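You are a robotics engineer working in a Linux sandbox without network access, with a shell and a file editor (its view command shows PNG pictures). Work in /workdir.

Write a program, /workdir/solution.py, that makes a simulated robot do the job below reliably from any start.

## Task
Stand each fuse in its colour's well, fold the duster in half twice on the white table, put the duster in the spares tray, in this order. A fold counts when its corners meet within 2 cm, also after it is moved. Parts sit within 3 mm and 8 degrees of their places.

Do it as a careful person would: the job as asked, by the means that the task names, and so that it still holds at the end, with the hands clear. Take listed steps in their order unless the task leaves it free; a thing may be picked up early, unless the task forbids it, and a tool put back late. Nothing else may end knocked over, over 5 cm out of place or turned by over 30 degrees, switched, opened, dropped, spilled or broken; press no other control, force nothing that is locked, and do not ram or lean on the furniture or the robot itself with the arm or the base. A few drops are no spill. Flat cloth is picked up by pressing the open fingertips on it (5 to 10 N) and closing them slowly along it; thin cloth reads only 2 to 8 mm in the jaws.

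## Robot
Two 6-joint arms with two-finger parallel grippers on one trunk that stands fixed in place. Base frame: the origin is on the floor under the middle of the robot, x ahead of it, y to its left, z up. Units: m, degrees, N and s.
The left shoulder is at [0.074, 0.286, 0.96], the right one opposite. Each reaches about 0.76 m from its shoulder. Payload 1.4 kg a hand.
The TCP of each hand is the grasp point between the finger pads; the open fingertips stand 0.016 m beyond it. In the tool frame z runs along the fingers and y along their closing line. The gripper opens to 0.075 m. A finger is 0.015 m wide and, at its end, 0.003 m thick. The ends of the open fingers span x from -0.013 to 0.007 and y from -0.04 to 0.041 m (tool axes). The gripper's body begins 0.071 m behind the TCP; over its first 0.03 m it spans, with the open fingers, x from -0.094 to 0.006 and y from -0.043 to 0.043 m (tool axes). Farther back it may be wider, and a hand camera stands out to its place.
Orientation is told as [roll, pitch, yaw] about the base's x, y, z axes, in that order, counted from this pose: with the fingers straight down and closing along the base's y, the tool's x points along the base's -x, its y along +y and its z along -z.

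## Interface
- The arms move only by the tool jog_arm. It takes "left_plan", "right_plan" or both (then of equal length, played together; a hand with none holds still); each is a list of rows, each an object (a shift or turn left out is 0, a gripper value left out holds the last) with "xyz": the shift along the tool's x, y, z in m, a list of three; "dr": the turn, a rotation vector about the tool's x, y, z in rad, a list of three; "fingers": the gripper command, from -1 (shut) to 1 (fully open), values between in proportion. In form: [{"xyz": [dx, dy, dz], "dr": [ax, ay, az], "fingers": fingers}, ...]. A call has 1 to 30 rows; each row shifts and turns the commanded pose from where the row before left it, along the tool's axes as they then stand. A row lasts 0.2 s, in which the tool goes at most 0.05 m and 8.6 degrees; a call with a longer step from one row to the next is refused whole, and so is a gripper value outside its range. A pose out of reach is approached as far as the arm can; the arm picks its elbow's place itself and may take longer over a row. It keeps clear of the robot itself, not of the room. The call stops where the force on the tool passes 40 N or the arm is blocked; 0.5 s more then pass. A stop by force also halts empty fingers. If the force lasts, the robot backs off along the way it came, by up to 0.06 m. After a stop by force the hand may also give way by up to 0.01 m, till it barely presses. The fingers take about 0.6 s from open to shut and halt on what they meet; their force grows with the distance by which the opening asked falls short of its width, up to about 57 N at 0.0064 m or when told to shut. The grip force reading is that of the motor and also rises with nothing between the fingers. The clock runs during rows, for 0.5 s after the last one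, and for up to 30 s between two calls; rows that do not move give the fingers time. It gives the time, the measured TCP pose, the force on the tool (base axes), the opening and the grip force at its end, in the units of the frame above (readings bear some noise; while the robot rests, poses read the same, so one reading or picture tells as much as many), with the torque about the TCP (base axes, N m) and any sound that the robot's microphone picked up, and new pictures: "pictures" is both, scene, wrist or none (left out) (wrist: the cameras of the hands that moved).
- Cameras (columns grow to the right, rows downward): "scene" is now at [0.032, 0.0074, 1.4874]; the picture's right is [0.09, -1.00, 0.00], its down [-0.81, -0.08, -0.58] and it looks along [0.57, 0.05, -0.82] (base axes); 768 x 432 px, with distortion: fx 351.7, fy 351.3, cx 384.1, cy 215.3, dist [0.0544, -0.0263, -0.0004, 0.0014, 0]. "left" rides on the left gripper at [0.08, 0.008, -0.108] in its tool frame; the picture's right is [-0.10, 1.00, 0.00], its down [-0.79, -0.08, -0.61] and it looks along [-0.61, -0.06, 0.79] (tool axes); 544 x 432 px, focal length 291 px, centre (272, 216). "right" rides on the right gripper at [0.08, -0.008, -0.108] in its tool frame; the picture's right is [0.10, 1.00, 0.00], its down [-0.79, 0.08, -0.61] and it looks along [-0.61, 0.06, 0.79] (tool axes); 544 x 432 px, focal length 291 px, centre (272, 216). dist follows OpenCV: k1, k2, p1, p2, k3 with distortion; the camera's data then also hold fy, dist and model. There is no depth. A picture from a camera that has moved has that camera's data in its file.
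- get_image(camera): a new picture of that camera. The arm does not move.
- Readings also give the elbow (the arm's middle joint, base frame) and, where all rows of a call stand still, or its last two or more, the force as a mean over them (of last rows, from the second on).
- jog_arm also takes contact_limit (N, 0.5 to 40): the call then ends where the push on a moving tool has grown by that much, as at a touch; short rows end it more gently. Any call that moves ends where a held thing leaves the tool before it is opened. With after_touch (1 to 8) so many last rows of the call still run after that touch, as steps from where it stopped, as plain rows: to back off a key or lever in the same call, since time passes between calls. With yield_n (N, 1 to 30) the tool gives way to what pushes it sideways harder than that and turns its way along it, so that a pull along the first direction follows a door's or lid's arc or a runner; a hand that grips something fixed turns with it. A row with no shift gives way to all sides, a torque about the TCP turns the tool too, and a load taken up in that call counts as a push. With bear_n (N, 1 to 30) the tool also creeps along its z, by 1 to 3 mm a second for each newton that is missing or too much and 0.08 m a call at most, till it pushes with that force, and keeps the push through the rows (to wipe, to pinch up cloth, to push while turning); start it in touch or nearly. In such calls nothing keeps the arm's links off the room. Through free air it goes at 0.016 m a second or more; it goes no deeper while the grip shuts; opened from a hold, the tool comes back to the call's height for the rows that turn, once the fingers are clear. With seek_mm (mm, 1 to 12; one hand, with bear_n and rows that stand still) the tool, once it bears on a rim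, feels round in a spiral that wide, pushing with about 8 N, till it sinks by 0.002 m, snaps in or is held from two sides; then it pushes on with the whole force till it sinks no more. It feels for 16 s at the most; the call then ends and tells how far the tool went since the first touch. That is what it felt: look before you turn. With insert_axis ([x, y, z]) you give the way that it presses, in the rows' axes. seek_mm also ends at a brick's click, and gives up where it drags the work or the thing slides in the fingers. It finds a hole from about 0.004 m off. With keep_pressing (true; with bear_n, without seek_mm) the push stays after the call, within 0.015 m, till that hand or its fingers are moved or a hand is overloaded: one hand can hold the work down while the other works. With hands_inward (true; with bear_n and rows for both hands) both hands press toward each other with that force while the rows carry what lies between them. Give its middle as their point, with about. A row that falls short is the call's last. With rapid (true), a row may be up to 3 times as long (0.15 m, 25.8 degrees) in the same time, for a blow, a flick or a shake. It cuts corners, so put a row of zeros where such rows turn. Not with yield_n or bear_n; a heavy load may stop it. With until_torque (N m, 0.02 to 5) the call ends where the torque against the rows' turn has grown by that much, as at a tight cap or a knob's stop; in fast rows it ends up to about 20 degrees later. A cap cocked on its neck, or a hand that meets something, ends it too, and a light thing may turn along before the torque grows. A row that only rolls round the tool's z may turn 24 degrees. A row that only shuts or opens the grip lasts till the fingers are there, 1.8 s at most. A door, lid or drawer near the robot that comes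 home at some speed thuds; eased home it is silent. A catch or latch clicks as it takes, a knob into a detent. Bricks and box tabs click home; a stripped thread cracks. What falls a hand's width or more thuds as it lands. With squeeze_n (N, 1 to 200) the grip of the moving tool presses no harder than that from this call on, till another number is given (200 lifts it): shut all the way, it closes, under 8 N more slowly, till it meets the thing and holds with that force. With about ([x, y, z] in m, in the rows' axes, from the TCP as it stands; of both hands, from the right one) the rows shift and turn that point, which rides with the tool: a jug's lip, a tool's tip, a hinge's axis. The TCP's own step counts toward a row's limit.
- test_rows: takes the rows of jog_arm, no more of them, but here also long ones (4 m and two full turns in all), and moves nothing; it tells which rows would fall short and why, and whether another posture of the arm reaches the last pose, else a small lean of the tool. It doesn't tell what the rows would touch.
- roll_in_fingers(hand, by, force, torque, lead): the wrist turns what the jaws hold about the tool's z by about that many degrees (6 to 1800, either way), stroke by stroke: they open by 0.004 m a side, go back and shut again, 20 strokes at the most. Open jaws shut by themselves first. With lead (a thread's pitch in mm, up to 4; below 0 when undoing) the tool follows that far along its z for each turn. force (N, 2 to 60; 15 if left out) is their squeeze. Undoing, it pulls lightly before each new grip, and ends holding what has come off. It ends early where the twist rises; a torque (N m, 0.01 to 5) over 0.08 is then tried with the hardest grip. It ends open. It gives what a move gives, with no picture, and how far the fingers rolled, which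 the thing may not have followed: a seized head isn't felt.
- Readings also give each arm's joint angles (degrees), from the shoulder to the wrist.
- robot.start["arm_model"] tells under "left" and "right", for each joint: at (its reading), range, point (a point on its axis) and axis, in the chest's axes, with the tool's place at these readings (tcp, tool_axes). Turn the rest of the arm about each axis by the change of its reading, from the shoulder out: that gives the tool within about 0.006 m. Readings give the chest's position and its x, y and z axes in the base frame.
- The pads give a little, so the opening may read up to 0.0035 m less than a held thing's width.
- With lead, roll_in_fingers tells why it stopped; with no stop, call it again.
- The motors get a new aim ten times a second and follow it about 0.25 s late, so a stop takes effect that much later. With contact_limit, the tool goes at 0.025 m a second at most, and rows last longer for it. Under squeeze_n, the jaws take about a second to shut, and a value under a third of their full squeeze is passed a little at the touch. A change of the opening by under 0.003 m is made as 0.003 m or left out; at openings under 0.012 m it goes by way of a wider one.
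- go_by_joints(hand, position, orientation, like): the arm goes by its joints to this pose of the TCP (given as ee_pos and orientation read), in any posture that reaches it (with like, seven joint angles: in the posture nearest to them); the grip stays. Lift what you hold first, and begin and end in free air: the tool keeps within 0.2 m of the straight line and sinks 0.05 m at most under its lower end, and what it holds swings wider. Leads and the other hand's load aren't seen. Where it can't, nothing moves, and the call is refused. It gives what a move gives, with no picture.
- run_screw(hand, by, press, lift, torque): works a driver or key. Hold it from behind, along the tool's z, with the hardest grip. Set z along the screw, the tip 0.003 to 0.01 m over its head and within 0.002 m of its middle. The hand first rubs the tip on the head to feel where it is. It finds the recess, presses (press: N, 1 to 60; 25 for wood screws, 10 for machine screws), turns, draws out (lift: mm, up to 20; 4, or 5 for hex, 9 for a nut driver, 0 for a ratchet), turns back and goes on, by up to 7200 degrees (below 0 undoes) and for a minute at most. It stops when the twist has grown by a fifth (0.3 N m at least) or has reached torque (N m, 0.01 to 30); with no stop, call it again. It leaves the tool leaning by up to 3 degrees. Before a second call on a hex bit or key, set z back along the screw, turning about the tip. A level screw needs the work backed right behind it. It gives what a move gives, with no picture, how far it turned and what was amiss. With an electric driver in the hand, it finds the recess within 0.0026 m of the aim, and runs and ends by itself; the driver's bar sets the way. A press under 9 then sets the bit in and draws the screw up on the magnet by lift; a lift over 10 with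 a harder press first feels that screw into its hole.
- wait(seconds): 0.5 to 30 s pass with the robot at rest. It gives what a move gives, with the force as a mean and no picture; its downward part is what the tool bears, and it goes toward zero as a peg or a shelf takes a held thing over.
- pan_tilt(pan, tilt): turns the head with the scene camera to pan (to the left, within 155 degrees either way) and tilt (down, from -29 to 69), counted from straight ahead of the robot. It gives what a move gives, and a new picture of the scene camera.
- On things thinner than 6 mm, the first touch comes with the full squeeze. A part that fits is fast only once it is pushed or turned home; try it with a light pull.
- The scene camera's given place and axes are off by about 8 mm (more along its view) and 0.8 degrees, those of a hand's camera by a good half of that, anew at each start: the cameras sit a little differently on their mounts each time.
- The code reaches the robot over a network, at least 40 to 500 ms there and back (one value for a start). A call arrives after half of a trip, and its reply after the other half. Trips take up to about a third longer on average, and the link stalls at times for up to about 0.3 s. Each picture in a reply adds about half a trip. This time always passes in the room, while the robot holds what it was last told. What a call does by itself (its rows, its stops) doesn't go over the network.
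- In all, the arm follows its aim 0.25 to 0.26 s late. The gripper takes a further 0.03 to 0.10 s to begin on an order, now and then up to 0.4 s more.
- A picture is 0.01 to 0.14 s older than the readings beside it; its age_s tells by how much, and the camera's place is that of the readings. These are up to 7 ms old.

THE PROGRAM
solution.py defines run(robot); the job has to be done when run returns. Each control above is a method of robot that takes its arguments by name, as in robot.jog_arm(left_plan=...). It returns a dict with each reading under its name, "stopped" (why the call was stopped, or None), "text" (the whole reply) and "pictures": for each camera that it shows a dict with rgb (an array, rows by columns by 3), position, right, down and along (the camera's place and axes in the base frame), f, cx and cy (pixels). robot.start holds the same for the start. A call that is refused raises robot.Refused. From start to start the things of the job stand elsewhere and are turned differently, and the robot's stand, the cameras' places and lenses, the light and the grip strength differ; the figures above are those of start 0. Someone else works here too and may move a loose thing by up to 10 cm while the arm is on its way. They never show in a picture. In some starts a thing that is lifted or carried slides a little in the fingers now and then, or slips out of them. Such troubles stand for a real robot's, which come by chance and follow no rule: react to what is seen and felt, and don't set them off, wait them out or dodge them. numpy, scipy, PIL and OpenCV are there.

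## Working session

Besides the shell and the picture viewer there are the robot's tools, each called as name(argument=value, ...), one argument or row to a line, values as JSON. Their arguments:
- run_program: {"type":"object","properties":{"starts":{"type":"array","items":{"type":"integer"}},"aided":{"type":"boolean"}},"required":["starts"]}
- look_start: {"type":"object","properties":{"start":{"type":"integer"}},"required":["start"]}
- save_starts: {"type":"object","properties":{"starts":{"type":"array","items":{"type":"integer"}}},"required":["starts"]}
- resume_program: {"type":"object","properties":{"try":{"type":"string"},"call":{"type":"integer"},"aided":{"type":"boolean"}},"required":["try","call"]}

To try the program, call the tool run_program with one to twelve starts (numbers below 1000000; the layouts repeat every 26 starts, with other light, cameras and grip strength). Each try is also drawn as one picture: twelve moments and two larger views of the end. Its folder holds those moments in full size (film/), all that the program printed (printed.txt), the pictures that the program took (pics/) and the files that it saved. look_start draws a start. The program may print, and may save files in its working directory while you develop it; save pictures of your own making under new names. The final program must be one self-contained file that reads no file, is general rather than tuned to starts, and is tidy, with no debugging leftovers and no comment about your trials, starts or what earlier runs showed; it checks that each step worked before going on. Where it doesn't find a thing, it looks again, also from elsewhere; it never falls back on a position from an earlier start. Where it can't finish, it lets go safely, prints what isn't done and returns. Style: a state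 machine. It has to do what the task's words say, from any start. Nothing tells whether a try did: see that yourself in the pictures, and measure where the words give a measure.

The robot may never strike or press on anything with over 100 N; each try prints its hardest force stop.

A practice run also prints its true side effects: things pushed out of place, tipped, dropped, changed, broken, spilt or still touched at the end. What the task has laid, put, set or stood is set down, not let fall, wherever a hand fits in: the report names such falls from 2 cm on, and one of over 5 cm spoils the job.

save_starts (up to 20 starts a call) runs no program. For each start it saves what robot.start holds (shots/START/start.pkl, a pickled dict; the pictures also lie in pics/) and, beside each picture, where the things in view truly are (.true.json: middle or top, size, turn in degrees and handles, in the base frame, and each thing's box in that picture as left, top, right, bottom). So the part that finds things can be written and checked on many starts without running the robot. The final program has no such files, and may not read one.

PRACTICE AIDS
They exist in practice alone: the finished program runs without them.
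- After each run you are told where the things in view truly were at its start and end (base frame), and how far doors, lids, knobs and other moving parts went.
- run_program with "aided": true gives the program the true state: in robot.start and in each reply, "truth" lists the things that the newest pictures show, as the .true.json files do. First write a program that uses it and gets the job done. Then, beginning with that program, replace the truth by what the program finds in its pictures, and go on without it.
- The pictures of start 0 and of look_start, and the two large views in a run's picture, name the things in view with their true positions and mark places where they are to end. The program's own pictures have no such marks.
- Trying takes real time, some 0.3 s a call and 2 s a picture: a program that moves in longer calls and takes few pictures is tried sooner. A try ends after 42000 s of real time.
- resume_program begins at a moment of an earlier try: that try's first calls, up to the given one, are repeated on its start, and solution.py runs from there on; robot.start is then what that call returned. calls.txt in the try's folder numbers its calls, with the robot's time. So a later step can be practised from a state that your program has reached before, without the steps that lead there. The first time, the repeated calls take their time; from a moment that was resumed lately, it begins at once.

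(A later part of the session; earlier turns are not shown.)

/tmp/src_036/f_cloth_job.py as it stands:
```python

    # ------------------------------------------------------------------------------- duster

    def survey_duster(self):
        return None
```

```bash
cd /workdir && wc -l src/*.py && cat src/f_cloth_job.py
```

```text
  248 src/a_geom.py
  302 src/b_vision.py
  280 src/c_rig.py
  119 src/d_cloth_vision.py
  330 src/e_job.py
  334 src/f_cloth_job.py
    5 src/z_main.py
 1618 total
    # ------------------------------------------------------------------------ handling cloth

    def holds_cloth(self, hands=HANDS):
        return all(0.0006 < self.rig.opening(hand) < 0.016 for hand in hands)

    def close_look(self, hand, guess, height=0.0, play=0):
        """A corner of the duster as a hand's own camera places it, or None."""
        guess = Corner(at_level(guess.tip, self.felt[hand] + height), guess.bearing)
        corner = Outline(self.rig.look(hand), guess.tip, 0.12, 0.001).square_corner(guess, play)
        note('  corner', hand, corner and (np.round(1e3 * corner.tip, 1), np.round(1e3 * (corner.tip - guess.tip)), corner.bearing - guess.bearing, corner.plainness))
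        return corner

    def hover(self, pinches, height=0.06):
        self.rig.travel({hand: within_reach(hand, *tips_at(*pinch.spot(Pinch.OPENING, height)))
                         for hand, pinch in pinches.items()},
                        self.level(height + 0.04), opening=Pinch.OPENING)

    def approach(self, corners, plan, height=0.0):
        """Hover over corners and see them from close by; gives the pinches planned for them."""
        self.hover({hand: plan(hand, corner) for hand, corner in corners.items()})
        seen = {hand: self.close_look(hand, corner, height, 18) for hand, corner in corners.items()}
        return {hand: plan(hand, seen[hand]) for hand in seen} if all(seen.values()) else None

    def pinch_up(self, pinches):
        """Press the open fingertips down and close them slowly; tells whether they hold cloth."""
        rig = self.rig
        rises = rig.press({hand: pinch.spot(Pinch.OPENING) for hand, pinch in pinches.items()},
                          Pinch.FORCE)
        if rises is None:
            return False
        for hand, pinch in pinches.items():
            pinch.pin = pinch.pin + rises[hand] * UP
            self.felt[hand] = pinch.pin[2] - pinch.layers * LAYER
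        widths = np.linspace(Pinch.OPENING, 0.015, 8)[1:]
        rig.move({hand: [pressing(hand, *pinch.spot(width), Pinch.FORCE) for width in [*widths, 0.004]]
                  for hand, pinch in pinches.items()}, opening=[*widths, 0], onward=True)
        for hand in pinches:
            if rig.opening(hand) > 0.009 or rig.reply[hand + '_gripper_force'] < 30:
                rig.grip([hand], 0)
        note('   closed', {h: (round(1e3 * rig.opening(h), 1), p.lean, np.round(1e3 * (rig.fingertips(h) - p.pin)))
                           for h, p in pinches.items()})
        return self.holds_cloth(pinches)

    def lead(self, spots, **options):
        """Lead each hand's fingertips through its spots (point, axes), as near as they reach."""
        return self.rig.move({hand: [within_reach(hand, *tips_at(*spot)) for spot in way]
                              for hand, way in spots.items()}, **options)

    def sweep(self, path, yaws, step):
        """Lead both hands abreast over the bench: path gives depth, half their span and height."""
        self.lead({hand: [(self.bench.point(depth, side * half, height), tool(yaws[hand]))
                          for depth, half, height in path] for hand, side in SIDE.items()}, step=step)

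    def let_go(self, hands=HANDS, opening=0.06):
        """Open the fingers and lift them off the cloth."""
        rig = self.rig
        rig.grip(hands, opening)
        self.lead({hand: [(rig.fingertips(hand) + rise * UP, rig.pose(hand)[1]) for rise in (0.002, 0.06)]
                   for hand in hands}, step=0.012, onward=True)

    def drop_step(self):
        """Lower whatever cloth is held onto the table and let go, to begin anew from how it lies."""
        rig = self.rig
        low = {hand: [(at_level(rig.fingertips(hand), self.level(0.03)), rig.pose(hand)[1])]
               for hand in HANDS if self.holds_cloth([hand])}
        if low:
            self.lead(low, step=0.02)
        self.let_go()
        return self.survey_duster

    # -------------------------------------------------------------------------------- duster

    def choose_places(self):
        """Choose the bench (the middle of the near edge of the spread duster), and the place for
        the second fold (the near right corner of the strip): both near, but well on the table."""
        def on_table(point):
            return self.tray.local(point)[0] > TABLE_EDGE + 0.02

        benches = [Frame([x, y, self.tray.table], yaw) for x, y, yaw in itertools.product(
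            np.arange(0.3, 0.45, 0.005), np.arange(0.18, 0.3, 0.01), range(2, 16, 2))]
        self.bench = min((bench for bench in benches if on_table(bench.point(-0.01, -0.19)) and on_table(bench.point(-0.01, 0.19)) and min(
            self.tray.clearance(bench.point(depth, -0.19)) for depth in (0, 0.18, 0.3)) > 0.05),
            key=lambda bench: bench.origin @ [1, 0.5, 0] + 0.001 * bench.yaw, default=None)
        corners = np.linspace([0.33, 0.055, self.tray.table], [0.42, 0.12, self.tray.table], 19)
        self.place = next((Frame(corner, 10) for corner in corners if on_table(corner)), None)
        if not (self.bench and self.place):
            raise Trouble('there is no room within reach to fold the duster')
        note('bench', self.bench.origin, self.bench.yaw, self.place.origin)
        self.felt = dict.fromkeys(HANDS, self.tray.table)
        return self.survey_duster

    def survey_duster(self):
        """See from the head how the duster lies, and so whether the last step has worked."""
        self.park(['left'])
        self.park()
        outline = Outline(self.rig.look('scene'), self.bench.point(0.2, -0.1), 0.6)
        if outline.area < 0.008:
            self.turn_head(self.attempt('find the duster', 5))
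            return self.survey_duster
        self.duster, depth, width = outline.box(self.place.yaw)
        whole = abs(outline.area / (depth * width) - 1) < 0.08
        note('survey', self.duster.origin, self.duster.yaw, 'size', depth, width, outline.area / (depth * width))
        self.corners = {hand: outline.farthest(self.duster.yaw + 135 * SIDE[hand]) for hand in HANDS}
        halved = [abs(size - DUSTER_SIDE / 2) < 0.035 for size in (depth, width)]
        long = abs(gap(*[corner.tip for corner in self.corners.values()]) - DUSTER_SIDE) < 0.025
        if self.folds == 2 and whole and all(halved):
            inside = self.tray.clearance(outline.rim).max() < 0.01
            return self.finish if inside else self.place_square
        if self.folds and whole and halved[0] and long:
            return self.place_strip
        self.folds = 0
        if depth > 0.28 and long:
            return self.pinch_edge
        self.corners = dict(zip(HANDS, sorted(outline.corners()[:2], key=lambda c: -c.tip[1])))
        return self.pinch_heap

    def pinch_heap(self):
        """Take the two corners that lie plainest."""
        def plan(hand, corner):
            ahead = heading(corner.tip - ARM_BASE[hand])
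            return Pinch(hand, corner.inside(0.024), ahead + wrapped(corner.bearing - ahead, 90), 0)

        self.attempt('spread the duster', 6)
        if len(self.corners) < 2:
            raise Trouble('no two corners of the duster lie free')
        self.pinches = self.approach(self.corners, plan)
        return self.spread if self.pinches and self.pinch_up(self.pinches) else self.drop_step

    def spread(self):
        """Let the duster hang from its corners, and lay it down away from the robot."""
        yaws, halfway = {}, {}
        for hand, pinch in self.pinches.items():
            swing = wrapped(self.bench.yaw + 45 * SIDE[hand] - self.corners[hand].bearing)
            yaws[hand] = np.clip(pinch.yaw + swing, -110, 125)
            halfway[hand] = (pinch.yaw + yaws[hand]) / 2
        self.lead({hand: [pinch.spot(0, 0.025)] for hand, pinch in self.pinches.items()},
                  step=0.012, onward=True)
        self.sweep([(0.16, 0.13, 0.16)], halfway, 0.03)
        if not self.holds_cloth():
            return self.drop_step
        self.sweep([(0.12, 0.15, 0.3), (0.06, 0.16, 0.39), (0, 0.16, 0.39)], yaws, 0.03)
        self.sweep(np.r_[np.linspace((0.01, 0.162, 0.35), (0.3, 0.162, 0.08), 7), [(0.32, 0.162, 0.03)]],
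                   yaws, 0.022)
        self.let_go()
        return self.survey_duster

    def pinch_edge(self):
        """Take the near corners of the spread duster."""
        def plan(hand, corner):
            return Pinch(hand, corner.inside(EDGE_PINCH[hand]), corner.bearing - 90 * SIDE[hand], SIDE[hand])

        self.attempt('make the first fold', 6)
        self.pinches = self.approach(self.corners, plan)
        return self.lay_half if self.pinches and self.pinch_up(self.pinches) else self.drop_step

    def lay_half(self):
        """Let the duster hang, and lay its lower half down with the free edge toward the robot."""
        yaws = {hand: self.bench.yaw + 45 * SIDE[hand] for hand in HANDS}
        self.lead({hand: [(pinch.pin + 0.025 * UP, tool(pinch.yaw, pinch.lean))]
                   for hand, pinch in self.pinches.items()}, step=0.012, onward=True)
        if not self.holds_cloth():
            return self.drop_step
        self.sweep([(0.03, 0.16, 0.15), (0, 0.166, 0.3), (-0.06, 0.166, 0.38)], yaws, 0.03)
        self.sweep(np.r_[[(-0.04, 0.166, 0.36)], np.linspace((0.05, 0.166, 0.325), (0.27, 0.166, 0.11), 6)],
                   yaws, 0.022)
        return self.fold_back if self.holds_cloth() else self.drop_step

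    def fold_back(self):
        """The first fold: bring the held corners back onto the free ones."""
        def spots(corners, *stages):
            """Each stage: how far short of the corners, inward from them, and up."""
            return {hand: [(at_level(Frame(corner.tip, yaw).point(short, -FIRST_SHIFT - SIDE[hand] * inward),
                                     self.felt[hand] + height), tool(yaw + 45 * SIDE[hand]))
                           for short, inward, height in stages] for hand, corner in corners.items()}

        outline = Outline(self.rig.look('scene'), self.bench.point(0.1, 0), 0.35)
        if outline.area < 0.03:
            return self.drop_step
        left, right = (outline.farthest(self.bench.yaw + 135 * SIDE[hand]).tip for hand in HANDS)
        yaw, middle = heading(left - right) - 90, (left + right) / 2
        note('laid', middle, yaw, gap(left, right))
        if abs(gap(left, right) - DUSTER_SIDE) > 0.035 or gap(middle, self.bench.origin) > 0.16:
            return self.drop_step
        free = {hand: Corner(Frame(middle, yaw).point(0, side * DUSTER_SIDE / 2), yaw + 135 * side)
                for hand, side in SIDE.items()}
        self.lead(spots(free, (0.19, 0.02, 0.145), (0.14, 0.02, 0.15), (0.095, 0.02, 0.135)), step=0.016)
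        seen = {}
        for stage in (0.055, 0.022, 0.075), (0.042, 0.022, 0.055), (0.075, 0.022, 0.075):
            self.lead(spots(free, stage), step=0.014)
            seen = {hand: seen.get(hand) or self.close_look(hand, free[hand]) for hand in HANDS}
            if all(seen.values()):
                break
        free = {hand: seen[hand] or free[hand] for hand in HANDS}
        self.set_down(spots(free, (0.028, 0.024, 0.04), (0.026, 0.024, 0.028)), FULL_OPENING)
        self.folds = 1
        return self.survey_duster

    def set_down(self, spots, opening):
        """Lead the held cloth to the last of its spots with care, and let go there."""
        self.lead({hand: way[:-1] for hand, way in spots.items()}, step=0.012)
        self.rig.arrive({hand: within_reach(hand, *tips_at(*way[-1])) for hand, way in spots.items()},
                        passes=2)
        note('   aimed', {h: np.round(1e3 * self.rig.fingertips(h), 1) for h in spots}, peek(self, spots))
        self.let_go(list(spots), opening)
        note('   released', peek(self, spots))

    def place_strip(self):
        """Slide the strip, under a fingertip at each end, to where both hands reach its right end."""
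        def plan(hand, corner):
            return Pinch(hand, corner.inside(0.05), corner.bearing - 90 * SIDE[hand], 0, 2)

        rig = self.rig
        self.attempt('make the second fold', 6)
        starts = self.approach(self.corners, plan, LAYER)
        if not starts:
            return self.survey_duster
        rig.grip(HANDS, 0)
        rises = rig.press({hand: start.spot(0) for hand, start in starts.items()}, 4)
        if rises is None:
            return self.drop_step
        span = gap(starts['left'].pin, starts['right'].pin)
        ends = {hand: Pinch(hand, at_level(self.place.point(0.03, 0.036 + span * (hand == 'left')),
                                           starts[hand].pin[2] + rises[hand]),
                            self.place.yaw + 45 * SIDE[hand], 0, 0) for hand in HANDS}
        rig.move({hand: [pressing(hand, *end.spot(0), 4)] for hand, end in ends.items()},
                 step=0.008, onward=True)
        self.let_go(opening=0)
        note('   placed', peek(self, ['left']))
        return self.pinch_strip

    def pinch_strip(self):
        """Take the strip's right end: its two corners in the right hand, its crease in the left."""
        def by_corners(hand, corner):
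            return Pinch(hand, at_level(corner.inside(STACK_PINCH), self.felt[hand]), yaw - 45, -1, 2, STACK_LEAN)

        def by_crease(hand, corner):
            pin = Frame(corner.tip, corner.bearing + 45).point(-CREASE_INSET, CREASE_PINCH)
            return Pinch(hand, at_level(pin, self.felt[hand]), corner.bearing + 45 + CREASE_YAW, -1, 2)

        place, yaw = self.place, self.place.yaw
        right = self.approach({'right': Corner(place.origin, yaw - 135)}, by_corners, LAYER)
        if not (right and self.pinch_up(right)):
            return self.drop_step
        note('   stack', peek(self, ['right']))
        self.lead({'right': [(right['right'].pin + 0.008 * UP, stance(yaw - 45, STACK_LEAN, -52))]},
                  step=0.01, onward=True)
        self.lead({'left': [(place.point(0.19, 0.25, 0.08), tool(yaw))]})
        left = self.approach({'left': Corner(place.point(0.18, 0), yaw - 45)}, by_crease, 3 * LAYER)
        if not (left and self.pinch_up(left)):
            return self.drop_step
        note('   crease', peek(self, ['left']))
        self.pinches = {**left, **right}
        return self.fold_over

    def fold_over(self):
        """The second fold: lift the right end, which draws the strip along, and turn it over."""
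        def spots(origins, *stages):
            """Each stage: how far left and up, the left hand's swing (1 to -1) and tilt, and the right hand's stance."""
            return {hand: [(Frame(origins[hand], yaw).point(0, left, height),
                            stance(yaw + swing * CREASE_YAW, lean, tilt) if hand == 'left' else stance(yaw + right[0], *right[1:]))
                           for left, height, swing, tilt, right in stages] for hand in HANDS}

        def landings(corners):
            return {hand: at_level(Frame(corner.tip, yaw).point(*LANDING[hand]), self.felt[hand])
                    for hand, corner in corners.items()}

        yaw, lean = self.place.yaw, self.pinches['left'].lean
        pins = {hand: pinch.pin for hand, pinch in self.pinches.items()}
        self.lead(spots(pins, (0, 0.035, 1, 15, (-42, 28, -35)), (-0.01, 0.095, 0.5, 35, (-25, 38, -20)),
                        (-0.03, 0.145, 0, 40, (0, 42, -10)), (-0.07, 0.155, 0, 40, (0, 42, -10))),
                  step=0.014, onward=True)
        outline = Outline(self.rig.look('scene'), self.place.point(0.1, 0.1), 0.25)
        if outline.area < 0.015 or not self.holds_cloth():
            return self.drop_step
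        stack = outline.farthest(yaw + 135)
        fixed = {'right': stack, 'left': Corner(Frame(stack.tip, yaw).point(0.18, 0), yaw + 45)}
        self.lead(spots(landings(fixed), (-0.11, 0.135, -0.5, 40, (25, 42, 0))), step=0.014)
        seen = {}
        for left, height in (-0.05, 0.085), (-0.03, 0.065), (-0.07, 0.1):
            self.lead(spots(landings(fixed), (left, height, -1, 40, (45, LOOK_LEAN, 5))), step=0.014)
            seen = {hand: seen.get(hand) or self.close_look(hand, fixed[hand], 2 * LAYER) for hand in HANDS}
            if all(seen.values()):
                break
        fixed = {hand: seen[hand] or fixed[hand] for hand in HANDS}
        self.set_down(spots(landings(fixed), (-0.005, LAND_Z + 0.012, -1, 35, LAND_STANCE), (0, LAND_Z, -1, 35, LAND_STANCE)), 0.06)
        self.folds = 2
        return self.survey_duster

    def place_square(self):
        """Slide the folded duster, under the open fingertips, up to the side of the tray's bay."""
        rig, tray = self.rig, self.tray
        self.attempt('put the duster in the tray', 5)
        goal = Frame(tray.point(TRAY_BAY - 0.095 + STOW_AHEAD, TRAY_HALF_WIDTH + 0.07 - 0.003 * STOW_TURN), tray.yaw + STOW_TURN)
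        start, end = (Pinch('right', at_level(frame.point(0.06, 0.08), self.felt['right']), frame.yaw + 15, 0, 4)
                      for frame in (self.duster, goal))
        start.lean = end.lean = max(start.lean, end.lean)
        self.hover({'right': start}, 0.03)
        rises = rig.press({'right': start.spot(Pinch.OPENING)}, 4)
        if rises is None:
            return self.drop_step
        rig.move({'right': [pressing('right', *end.spot(Pinch.OPENING, rises['right']), 4)]}, step=0.012, onward=True)
        self.let_go(['right'], Pinch.OPENING)
        self.duster = goal
        note('   placed', peek(self, ['right']))
        return self.pinch_square

    def pinch_square(self):
        """Take the folded duster by its right edge, which is the second crease."""
        self.hover({'right': Pinch('right', self.duster.point(0.02, 0.02), self.duster.yaw, 0)})
        corner = self.close_look('right', Corner(self.duster.origin, self.duster.yaw - 135), 2 * LAYER, 18)
        if not corner:
            return self.survey_duster
        square = Frame(at_level(corner.tip, self.felt['right']), corner.bearing + 135)
        self.pinches = {'right': Pinch('right', square.point(SQUARE_INSET, SQUARE_PINCH), square.yaw, -1, SQUARE_LAYERS)}
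        self.hover(self.pinches, 0.03)
        return self.stow if self.pinch_up(self.pinches) else self.drop_step

    def stow(self):
        """Draw the duster along the table, over the tray's rim and into its bay."""
        tray, pinch = self.tray, self.pinches['right']
        note('   stack', peek(self, ['right']))
        depth, first = tray.local(pinch.pin)
        way = [(at_level(tray.point(np.interp(left, (-0.055, first), (TRAY_BAY - 1.15 * (0.095 - SQUARE_INSET), depth)), left), self.felt['right'] + height),
                stance(np.interp(left, (-0.055, first), (tray.yaw - STOW_TURN, pinch.yaw)), pinch.lean, -40))
               for left, height in ((first - 0.005, 0.025), (0.17, STOW_Z), (0.1, STOW_Z), (0, 0.042), (-0.05, 0.038), (-0.055, 0.034))]
        self.lead({'right': way[:3]}, step=0.01, onward=True)
        note('   rim', peek(self, ['right']))
        self.lead({'right': way[3:4]}, step=0.01)
        note('   rim2', peek(self, ['right', 'scene']))
        self.set_down({'right': way[4:]}, 0.04)
        return self.survey_duster

    def finish(self):
        self.to_do.clear()
```

```bash
cd /workdir && cat src/d_cloth_vision.py && cat dev/w1.py && cat dev/sum.py
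```

```text
# ------------------------------------------------------------------------------------ the duster

class Corner:
    """A square corner of the duster's outline: its tip, the way that it points, and how plain it is."""

    def __init__(self, tip, bearing, plainness=1.0):
        self.tip, self.bearing, self.plainness = np.asarray(tip, float), float(bearing), plainness

    def inside(self, depth):
        return self.tip - depth * toward(self.bearing)


class Outline:
    """The duster as one picture shows it, laid onto a level plane."""

    def __init__(self, view, middle, half=0.45, cell=0.0015):
        self.plan = Plan(middle, half, cell)
        self.rgb, self.seen = view.sample(self.plan.points), view.shows(self.plan.points, 2)
        red, green, blue = np.moveaxis(view.rgb.astype(np.float32), 2, 0)
        orange = ndimage.binary_dilation(colour_masks(view.rgb)['orange'] & (blue < 0.7 * red))
        warmth = view.sample(self.plan.points, (red - blue) * orange) * self.seen
        plain = cv2.dilate(warmth, np.ones((7, 7), np.uint8))
        labels, count = ndimage.label((warmth > 0.5 * plain) & (warmth > 25))
        sizes = np.bincount(labels.ravel(), minlength=2)[1:]
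        self.mask = ndimage.binary_fill_holes(labels == 1 + sizes.argmax())
        self.area = self.mask.sum() * cell ** 2
        rims = cv2.findContours(self.mask.astype(np.uint8), cv2.RETR_EXTERNAL, cv2.CHAIN_APPROX_NONE)[0]
        cells = rims[0][:, 0] if rims else np.zeros((0, 2), int)
        self.rim = self.plan.point(cells)
        self.edge = self.rim[ndimage.binary_erosion(self.seen, iterations=3)[cells[:, 1], cells[:, 0]]]

    def corners(self, side=0.03):
        """The places where two straight edges of this length meet squarely, the plainest first."""
        count, found = int(side / self.plan.cell), []
        if len(self.rim) < 6 * count:
            return found
        before, after = np.roll(self.rim, count, 0) - self.rim, np.roll(self.rim, -count, 0) - self.rim
        bend = np.arctan2(np.cross(before, after)[:, 2], (before * after).sum(1)) % (2 * np.pi)
        for index in np.nonzero((bend == ndimage.minimum_filter1d(bend, count, mode='wrap'))
                                & (bend < 2.2))[0]:
            lines = []
            for way in (-1, 1):
                points = self.rim[(index + way * np.arange(3, count + 1)) % len(self.rim), :2]
                _, spread, axes = np.linalg.svd(points - points.mean(0), full_matrices=False)
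                along = axes[0] * np.sign(axes[0] @ (points[-1] - points[0]))
                lines.append((points.mean(0), along, spread[1] / np.sqrt(len(points))))
            (first, one, rough), (second, other, rougher) = lines
            angle = np.degrees(np.arccos(np.clip(one @ other, -1, 1)))
            if abs(angle - 90) < 35:
                tip = first + one * np.linalg.solve(np.array([one, -other]).T, second - first)[0]
                tip = at_level(tip, self.rim[0, 2])
                misfit = np.array([(angle - 90) / 20, rough / 0.0012, rougher / 0.0012,
                                   gap(tip, self.rim[index]) / 0.006])
                found.append(Corner(tip, heading(-one - other), np.exp(-0.5 * misfit @ misfit)))
        return sorted(found, key=lambda corner: -corner.plainness)

    def square_corner(self, guess, play=0):
        """The corner near a guess and turned from it by no more than play (degrees), or None."""
        fits = [self.fitted(Corner(guess.tip, guess.bearing + by)) for by in range(-play, play + 1, 3)]
        return max(filter(None, fits), default=None,
                   key=lambda corner: corner.plainness - 0.005 * abs(corner.bearing - guess.bearing))

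    def fitted(self, guess, reach=0.045):
        """The corner near a guess, as its two edges place it, even if its tip is bent; or None."""
        rim = self.edge[np.linalg.norm(flat(self.edge - guess.tip), axis=1) < reach]
        if len(rim) < 20:
            return None
        tip = rim[np.argmax(rim @ toward(guess.bearing))]
        normals, scatters, lengths = (toward(guess.bearing + 45), toward(guess.bearing - 45)), [], []
        for _ in range(2):
            for normal, along in (normals, normals[::-1]):
                out, back = (self.edge - tip) @ normal, (tip - self.edge) @ along
                edge = out[(back > 0.008) & (back < 0.032) & (np.abs(out) < 0.014)]
                if len(edge) < 0.012 / self.plan.cell:
                    return None
                shift = np.median(edge)
                tip = tip + shift * normal
                scatters.append(np.median(np.abs(edge - shift)))
                lengths.append(np.exp(-((out - shift)[(back > 0) & (back < 0.07)] / 0.003) ** 2).sum())
        plainness = sum(lengths[2:]) * self.plan.cell / 0.14
        return Corner(tip, guess.bearing, plainness) if max(scatters[2:]) < 0.003 else None

    def farthest(self, bearing):
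        return Corner(self.rim[np.argmax(self.rim @ toward(bearing))], bearing)

    def box(self, yaw):
        """The rectangle that fits, turned near to a yaw: its near right corner, depth and width."""
        yaw += wrapped(cv2.minAreaRect(self.rim[:, :2].astype(np.float32))[2] - yaw, 90)
        middle = Frame(self.plan.points[self.mask].mean(0), yaw)
        local = middle.local(self.rim)
        (near, far), (right, left) = [
            [np.median(out[(way * out > 0) & (np.abs(along) <= 0.7 * np.abs(along).max())])
             for way in (-1, 1)] for out, along in (local, local[::-1])]
        return Frame(middle.point(near, right), yaw), far - near, left - right


class Pinch:
    """A way of taking flat cloth: one fingertip pins it down while the outer one sweeps in to it.

    outer is 1 for the finger on the hand's left, -1 for the other, and 0 if both are to sweep."""
    OPENING, FORCE = 0.052, 7

    def __init__(self, hand, pin, yaw, outer, layers=1, least_lean=0):
        self.pin, self.yaw, self.outer, self.layers = pin + layers * LAYER * UP, yaw, outer, layers
        for self.lean in range(least_lean, 51, 2):
            spots = self.spot(self.OPENING), self.spot(self.OPENING, 0.025), self.spot(0.02)
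            if all(reachable(hand, *tips_at(*spot), elbow=30) for spot in spots):
                break

    def spot(self, opening, rise=0.0):
        """The point between the fingertips, and axes tilted to keep the outer one on the table."""
        span = opening + 0.0046
        tilt = min(np.degrees(self.layers * LAYER / span) - 1, 6 + 4.5 * self.layers)
        axes = stance(self.yaw, self.lean, self.outer * tilt)
        return self.pin + self.outer * axes[:, 1] * span / 2 + rise * UP, axes


def survey_fuses(self): return self.choose_places
Job.survey_fuses = survey_fuses
def pinch_heap(self, old=Job.pinch_heap): return old(self) if self.tries['spread the duster'] < 2 and not self.tries['make the first fold'] else None
Job.pinch_heap = pinch_heap
def place_strip(self, old=Job.place_strip): return old(self) if self.tries['make the second fold'] < 2 else None
Job.place_strip = place_strip
def place_square(self, old=Job.place_square): return old(self) if self.tries['put the duster in the tray'] < 2 and self.tray.clearance(self.duster.origin) > 0 else None
Job.place_square = place_square
TABLE = [dict(), dict(SQUARE_INSET=0.055, STOW_AHEAD=0.04, STOW_TURN=-8, STACK_PINCH=0.035), dict(SQUARE_INSET=0.028, STOW_AHEAD=0.07, STOW_TURN=-12, CREASE_YAW=10)]
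"""sum.py RUN [starts]: corners 0,1,2 relative to 3 (mm) at each survey; jaw readings"""
import sys, glob, re, numpy as np
run = sys.argv[1]; only = sys.argv[2:]
f = lambda v: '(' + ','.join(map(str, v)) + ')'
for d in sorted(glob.glob(f'/workdir/runs/{int(run):03d}_start*'), key=lambda d: int(d.split('start')[-1])):
    s = d.split('start')[-1]
    if only and s not in only: continue
    out = []; a = None
    for l in open(d + '/trace.txt'):
        if l.startswith('TRUTH'):
            a, b, c = [np.array(x.split(), int) for x in re.findall(r'\d-\d \[(.*?)\]', l)]; spread = int(l.split()[-1]); top = re.search(r'top (\d+)', l)[1]
        elif re.match(r'survey \[', l):
            m = re.search(r'size (\S+) (\S+) (\S+)', l); size = f'{1e3 * float(m[1]):.0f}x{1e3 * float(m[2]):.0f}'
            if a is None: out.append(size)
            elif spread < 200: out.append(f'\n      SQ {size} 0{f(a)} 1{f(b + c)} 2{f(c)} top{top} ={spread}')
            elif float(m[1]) < .28 and spread > 300: out.append(f'STRIP {size} L{f(a)} R{f(b)}')
            else: out.append('flat' if spread > 450 else 'heap')
        elif l.startswith('   closed'): out.append('/'.join(re.findall(r't: \(([\d.]+)', l)))
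        elif ' ! ' in l and 'held thing' not in l: out.append('!' + l.split()[0])
    print(s, *out)
```

```bash
cd /workdir && cat src/e_job.py
```

```text
# ------------------------------------------------------------------------------------- the job

PARKED = {'left': np.array([0.27, 0.46, 0.96]), 'right': np.array([0.27, -0.48, 0.96])}
# Views of the wells for calibrating: yaw, lean to the left, distance, slant.
RING_VIEWS = {'right': ((0, 0, 0.28, 17), (55, 0, 0.24, 17), (95, 0, 0.25, 17), (-55, 0, 0.24, 17),
                        (0, 16, 0.24, 17), (0, -16, 0.24, 17)),
              'left': ((-60, 0, 0.42, 24), (-110, 0, 0.34, 24), (-70, 0, 0.30, 20), (-15, 0, 0.34, 24))}
FUSE_OPENING = 0.042
TABLE_EDGE = -0.137
EDGE_PINCH = {'left': 0.045, 'right': 0.034}
FIRST_SHIFT = 0.005
STACK_PINCH, STACK_LEAN = 0.039, 24
CREASE_PINCH, CREASE_INSET, CREASE_YAW = 0.045, 0.022, 0
LANDING = {'left': (-0.026, -0.046), 'right': (0.018, -0.064)}
LAND_Z, LAND_STANCE, LOOK_LEAN = 0.034, (45, 38, 18), 32
SQUARE_PINCH, SQUARE_INSET, SQUARE_LAYERS, STOW_Z, STOW_AHEAD, STOW_TURN = 0.046, 0.092, 5, 0.06, 0.0, 0


def fuse_hold(fuse, axes):
    """The TCP for gripping a standing fuse: as deep as its well lets the fingers go."""
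    return fuse.top - 0.017 * UP - axes @ [-0.004, 0.0, -0.001]


class Job:
    """The state machine. Each state is a method that does a step and returns the next state."""

    def __init__(self, robot):
        self.rig, self.tries = Rig(robot), collections.Counter()
        self.tray = None
        self.loose, self.seated = {}, set()
        self.fuse = self.grasp = self.held = None
        self.bench = self.place = self.duster = self.corners = self.pinches = None
        self.felt, self.folds = {}, 0
        self.to_do = ['stand the fuses in their wells', 'fold the duster twice',
                      'put the duster in the tray']

    def run(self, state):
        while state:
            try:
                state = state()
            except (Trouble, self.rig.robot.Refused) as trouble:
                print('Stopped:', trouble)
                state = None if state == self.give_up else self.give_up
        print('Not done: ' + '; '.join(self.to_do) if self.to_do else 'The job is done.')

    def attempt(self, what, limit):
        self.tries[what] += 1
        if self.tries[what] > limit:
            raise Trouble(f'could not {what}')
        return self.tries[what]

    def level(self, height):
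        return self.tray.table + height

    def park(self, hands=HANDS):
        away = {hand: (PARKED[hand], tool(0)) for hand in hands
                if np.linalg.norm(self.rig.pose(hand)[0] - PARKED[hand]) > 0.03}
        if away:
            self.rig.travel(away, self.level(0.14) if self.tray else PARKED['left'][2] - 0.02)

    def turn_head(self, attempt):
        """Look another way, differently at each attempt."""
        pan, tilt = self.rig.robot.start['head pan, tilt']
        self.rig.robot.pan_tilt(pan=pan + (-20, 10, -8)[attempt % 3],
                                tilt=min(tilt + (4, -6)[attempt % 2], 68))

    def give_up(self):
        """Set down what the hands hold, let go and draw back."""
        for hand in HANDS:
            if self.tray and 0.001 < self.rig.opening(hand) < 0.025:
                position, axes = self.rig.pose(hand)
                self.rig.move({hand: [(at_level(position, self.level(0.02)), axes)]}, contact_limit=4)
            self.rig.grip([hand], FUSE_OPENING)
        self.park()

    # -------------------------------------------------------------------------- calibration

    def find_tray(self):
        attempt = self.attempt('find the tray', 6)
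        self.tray = None
        self.park()
        self.rig.grip(HANDS, FULL_OPENING)
        if attempt > 1:
            self.turn_head(attempt)
        view = self.rig.picture('scene')
        self.tray = tray_from_rings(view, find_rings(view))
        return self.calibrate if self.tray else self.find_tray

    def calibrate(self):
        rig, shots, tips, whole = self.rig, [], {}, None
        scene = rig.picture('scene')
        for hand in ('right', 'left'):
            for yaw, lean, distance, slant in RING_VIEWS[hand]:
                pose = viewpoint(hand, self.tray.origin, tool(yaw, lean, 90), distance,
                                 self.level(0.13), slant)
                if pose:
                    rig.travel({hand: pose}, self.level(0.13))
                    view = rig.picture(hand)
                    rings = find_rings(view, self.tray)
                    shots.append((hand, view, *rig.reading(hand), rings))
                    if len(rings) == len(COLOURS):
                        whole = whole or tray_from_rings(view, rings)
            self.park([hand])
            view, (position, axes) = rig.picture(hand), rig.reading(hand)
            ground = np.max([view.rgb] + [shot[1].rgb for shot in shots if shot[0] == hand], 0)
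            pixels = fingertip_pixels(ground, view.project(position + OPEN_APEXES @ axes.T))
            if pixels is not None:
                tips[hand] = view, position, axes, pixels
        if whole is None or len(tips) < 2:
            return self.find_tray
        models, head_errors, tray, misfit = calibrate(
            [shot for shot in shots if shot[4]], tips, (scene, find_rings(scene, whole)), whole)
        note('calibrated', misfit, [len(shot[4]) for shot in shots], tray.origin, tray.yaw)
        if misfit > 2:
            return self.find_tray
        rig.models, rig.head_errors, self.tray = models, head_errors, tray
        return self.survey_fuses

    # -------------------------------------------------------------------------------- fuses

    def seat(self, colour):
        """A fuse as it stands in its well."""
        well = self.tray.well(colour)
        return Fuse(colour, at_level(well, self.level(WELL_FLOOR + FUSE_LENGTH / 2)), UP, well[2])

    def is_seated(self, view, colour):
        seat = self.seat(colour)
        seen = seat.fitted(view, 0.003 * np.eye(3)[:2], reaches=(3, 2))
        hole = view.sample(self.tray.well(colour) + circle(0.5 * WELL_RADIUS, 8)[0])
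        if colour_name(hole):
            note('seated?', colour, colour_name(hole), seen.support(view), gap(seen.middle, seat.middle))
        return (colour_name(hole) == colour and seen.support(view) > 0.2
                and gap(seen.middle, seat.middle) < 0.005)

    def note_fuses(self, view, middle, half):
        """Take note of the loose fuses that stand round about a place; tells their colours."""
        found = {}
        for support, fuse in standing_fuses(view, at_level(middle, self.level(FUSE_LENGTH)), half):
            if (support > 0.38 and fuse.colour not in self.seated
                    and self.tray.clearance(fuse.middle) > 0.004):
                found.setdefault(fuse.colour, fuse)
        self.loose.update(found)
        return set(found)

    def survey_fuses(self):
        """See from the head which fuses are in their wells and where the others are."""
        self.park()
        view = self.rig.look('scene')
        self.tray = locate_tray(view, self.tray) or self.tray
        self.seated = {colour for colour in COLOURS if self.is_seated(view, colour)}
        self.loose = {}
        if len(self.seated) == len(COLOURS):
            self.to_do.remove('stand the fuses in their wells')
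            return self.choose_places
        self.note_fuses(view, self.tray.point(0, 0.05), 0.36)
        note('survey', self.seated, {c: f.middle for c, f in self.loose.items()})
        return self.choose_fuse if len(self.loose) + len(self.seated) == len(COLOURS) \
            else self.search_fuses

    def search_fuses(self):
        """Look for the fuses that the head doesn't see with the right hand's camera."""
        self.attempt('find all the fuses', 12)
        for depth, left in ((-0.1, 0.0), (-0.1, -0.14), (-0.1, 0.16), (0.05, 0.22), (0.05, -0.16)):
            target = self.tray.point(depth, left)
            poses = [viewpoint('right', target, tool(yaw), 0.28, self.level(0.13), 20)
                     for yaw in (0, 45, -45, 80)]
            if any(poses) and len(self.loose) + len(self.seated) < len(COLOURS):
                self.rig.travel({'right': next(filter(None, poses))}, self.level(0.13))
                view = self.rig.look('right')
                self.seated |= {colour for colour in COLOURS if self.is_seated(view, colour)}
                self.note_fuses(view, target, 0.25)
        return self.choose_fuse if self.loose else self.survey_fuses

    def obstacles(self, colour):
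        """The middles of the fuses other than this one."""
        others = [fuse for c, fuse in self.loose.items() if c != colour]
        return np.array([fuse.middle for fuse in others + [self.seat(c) for c in self.seated]]
                        ).reshape(-1, 3)

    def plan_grasp(self, fuse):
        """The cost, and the tool axes for picking a fuse up and for standing it in its well."""
        others = self.obstacles(fuse.colour)

        def cost(fuse, yaw, lean, opening):
            axes = tool(yaw, lean)
            position, top = fuse_hold(fuse, axes), fuse.top
            if not (reachable('right', position, axes) and reachable('right', position + 0.06 * UP, axes)):
                return np.inf
            ahead, aside = (others - top) @ toward(yaw), np.abs((others - top) @ toward(yaw + 90))
            room = np.hypot(np.maximum(np.abs(ahead - 0.008) - 0.02, 0),
                            np.maximum(aside - opening / 2 - 0.012, 0)) - FUSE_RADIUS
            return 6000 * max(0, 0.012 - room.min(initial=1)) + 0.1 * abs(yaw - 10)

        best = np.inf, None, None
        for lean in range(0, 37, 4):
            picks = {yaw: cost(fuse, yaw, lean, FUSE_OPENING) for yaw in range(-90, 121, 10)}
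            puts = {yaw: cost(self.seat(fuse.colour), yaw, lean, 0.034) + 0.2 * abs(yaw - self.tray.yaw)
                    for yaw in range(-60, 91, 10)}
            pick, put = min(picks, key=picks.get), min(puts, key=puts.get)
            if picks[pick] + puts[put] + lean < best[0]:
                best = picks[pick] + puts[put] + lean, tool(pick, lean), tool(put, lean)
        return best

    def choose_fuse(self):
        costs = {colour: self.plan_grasp(fuse)[0] + 200 * self.tray.clearance(fuse.middle)
                 + 40 * self.tries[f'pick up the {colour} fuse'] for colour, fuse in self.loose.items()}
        self.fuse = self.loose[min(costs, key=costs.get)]
        return self.approach_fuse

    def approach_fuse(self):
        """Hover over the fuse and see it from close by, till it is where the hand goes down."""
        rig, colour = self.rig, self.fuse.colour
        self.attempt(f'pick up the {colour} fuse', 10)
        cost, *self.grasp = self.plan_grasp(self.fuse)
        if cost == np.inf:
            raise Trouble(f'the {colour} fuse is out of reach')
        hover = fuse_hold(self.fuse, self.grasp[0]) + 0.06 * UP, self.grasp[0]
        rig.travel({'right': hover}, self.level(0.11), opening=FUSE_OPENING)
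        view = rig.look('right')
        if colour not in self.note_fuses(view, self.fuse.middle, 0.13):
            return self.survey_fuses
        moved, self.fuse = gap(self.fuse.middle, self.loose[colour].middle), self.loose[colour]
        note('fuse', colour, self.fuse.middle, 'moved', moved)
        return self.approach_fuse if moved > 0.012 else self.grasp_fuse

    def grasp_fuse(self):
        rig, axes = self.rig, self.grasp[0]
        position = fuse_hold(self.fuse, axes)
        rig.arrive({'right': (position + 0.04 * UP, axes)})
        if rig.move({'right': [(position, axes)]}, step=0.01, onward=True, contact_limit=8):
            rig.jog({'right': [{'fingers': fingers(2 * FUSE_RADIUS + 0.005)}, {'fingers': -1}]})
            if self.holds_fuse():
                position, axes = rig.pose('right')
                note('grasped', (self.fuse.top - position) @ axes, rig.opening('right'))
                self.held = Fuse(self.fuse.colour, (self.fuse.middle - position) @ axes * [1, 0, 1],
                                 axes[2] * [1, 0, 1])
                return self.carry_fuse
        return self.withdraw

    def holds_fuse(self):
        return (abs(self.rig.opening('right') - 2 * FUSE_RADIUS + 0.001) < 0.004
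                and self.rig.reply['right_gripper_force'] > 20)

    def withdraw(self):
        """Open the fingers and rise straight up, clear of the fuses."""
        self.rig.grip(['right'], 0.034 if self.rig.opening('right') < 0.03 else FUSE_OPENING)
        position, axes = self.rig.pose('right')
        self.rig.move({'right': [(at_level(position, max(position[2] + 0.05, self.level(0.1))), axes)]},
                      step=0.015)
        return self.survey_fuses

    def in_hand(self):
        """The held fuse, in the base frame."""
        position, axes = self.rig.pose('right')
        return Fuse(self.held.colour, position + axes @ self.held.middle, axes @ self.held.axis)

    def upright_at(self, foot, axes):
        """The pose, near these axes, that holds the fuse upright with its foot at a point."""
        axes = turn(np.cross(axes @ self.held.axis, UP)) @ axes
        return foot - axes @ self.held.foot, axes

    def carry_fuse(self):
        """Take the fuse to its well: low where the way is free, else over the other fuses."""
        start, well = self.fuse.foot, self.tray.well(self.fuse.colour)
        others = self.obstacles(self.fuse.colour)

        def free(way):
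            points = np.concatenate([np.linspace(a, b, 20) for a, b in zip(way, way[1:])])
            return np.linalg.norm(flat(points[:, None] - others), axis=2).min(initial=1) > 0.038

        ways = [[start, well]] + [[start, well - depth * toward(self.tray.yaw), well]
                                  for depth in (0.05, 0.09, -0.05)]
        way = next(filter(free, ways), None)
        points = np.concatenate([np.linspace(a, b, 2 + int(gap(a, b) / 0.012))[1:]
                                 for a, b in itertools.pairwise([start] + (way or ways[0]))])
        depth, _ = self.tray.local(points)
        ground = np.where(depth > 0.01, TRAY_HEIGHT, WELL_TOP)
        ground = np.clip(ground + 0.02 - self.tray.clearance(points), 0, ground) if way else FUSE_LENGTH + 0.004
        points[:, 2] = self.level(ground + 0.012)
        rotation = turn_between(*self.grasp)
        route = [within_reach('right', *self.upright_at(point, turn(share * rotation) @ self.grasp[0]))
                 for point, share in zip(points, np.linspace(0, 1, len(points)))]
        route.append(self.upright_at(well + 0.012 * UP, self.grasp[1]))
        self.rig.move({'right': route}, step=0.02)
        return self.aim_fuse if self.holds_fuse() else self.withdraw

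    def aim_fuse(self):
        """See how the fuse sits in the fingers, and where its well is."""
        self.attempt(f'get the {self.fuse.colour} fuse into its well', 8)
        view, expected = self.rig.look('right'), self.in_hand()
        position, axes = self.rig.pose('right')
        seen = held_fuse(view, expected, axes)
        note('in hand', seen.support(view), (seen.foot - expected.foot) @ axes,
             np.degrees(np.cross(expected.axis, seen.axis)) @ axes)
        if seen.support(view) > 0.3:
            self.held = Fuse(seen.colour, (seen.middle - position) @ axes, seen.axis @ axes)
        tray = locate_tray(view, self.tray)
        if tray is None:
            self.rig.shift('right', 0.06 * UP)
            tray = locate_tray(self.rig.look('scene'), self.tray)
            if tray is None:
                return self.aim_fuse
        moved, self.tray = gap(tray.well(seen.colour), self.tray.well(seen.colour)), tray
        note('tray moved', moved)
        if moved < 0.012:
            return self.insert_fuse
        self.fuse = self.in_hand()
        self.grasp[0] = self.rig.pose('right')[1]
        return self.carry_fuse

    def insert_fuse(self):
        rig, colour = self.rig, self.fuse.colour
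        well = self.tray.well(colour)
        floor = at_level(well, self.level(WELL_FLOOR))
        rig.arrive({'right': self.upright_at(well + 0.004 * UP, self.grasp[1])}, 0.0007, 4)
        rig.move({'right': [self.upright_at(floor - 0.003 * UP, self.grasp[1])]}, step=0.006, onward=True)
        note('  lowered', 1e3 * (self.in_hand().foot - floor), rig.reply['right_wrist_force'])
        if not self.holds_fuse():
            return self.withdraw
        if 0.003 < self.in_hand().foot[2] - floor[2] < 0.013:
            rig.move({'right': [self.upright_at(floor - 0.016 * UP, self.grasp[1])]}, step=0.006,
                     onward=True)
            note('  pushed', 1e3 * (self.in_hand().foot - floor), rig.reply['right_wrist_force'])
        if self.in_hand().foot[2] > floor[2] + 0.008:
            rig.move({'right': [self.upright_at(well + 0.012 * UP, self.grasp[1])]}, step=0.012,
                     onward=True)
            return self.aim_fuse
        rig.move({'right': [rig.pose('right')]}, step=0.006, onward=True)
        return self.withdraw
```

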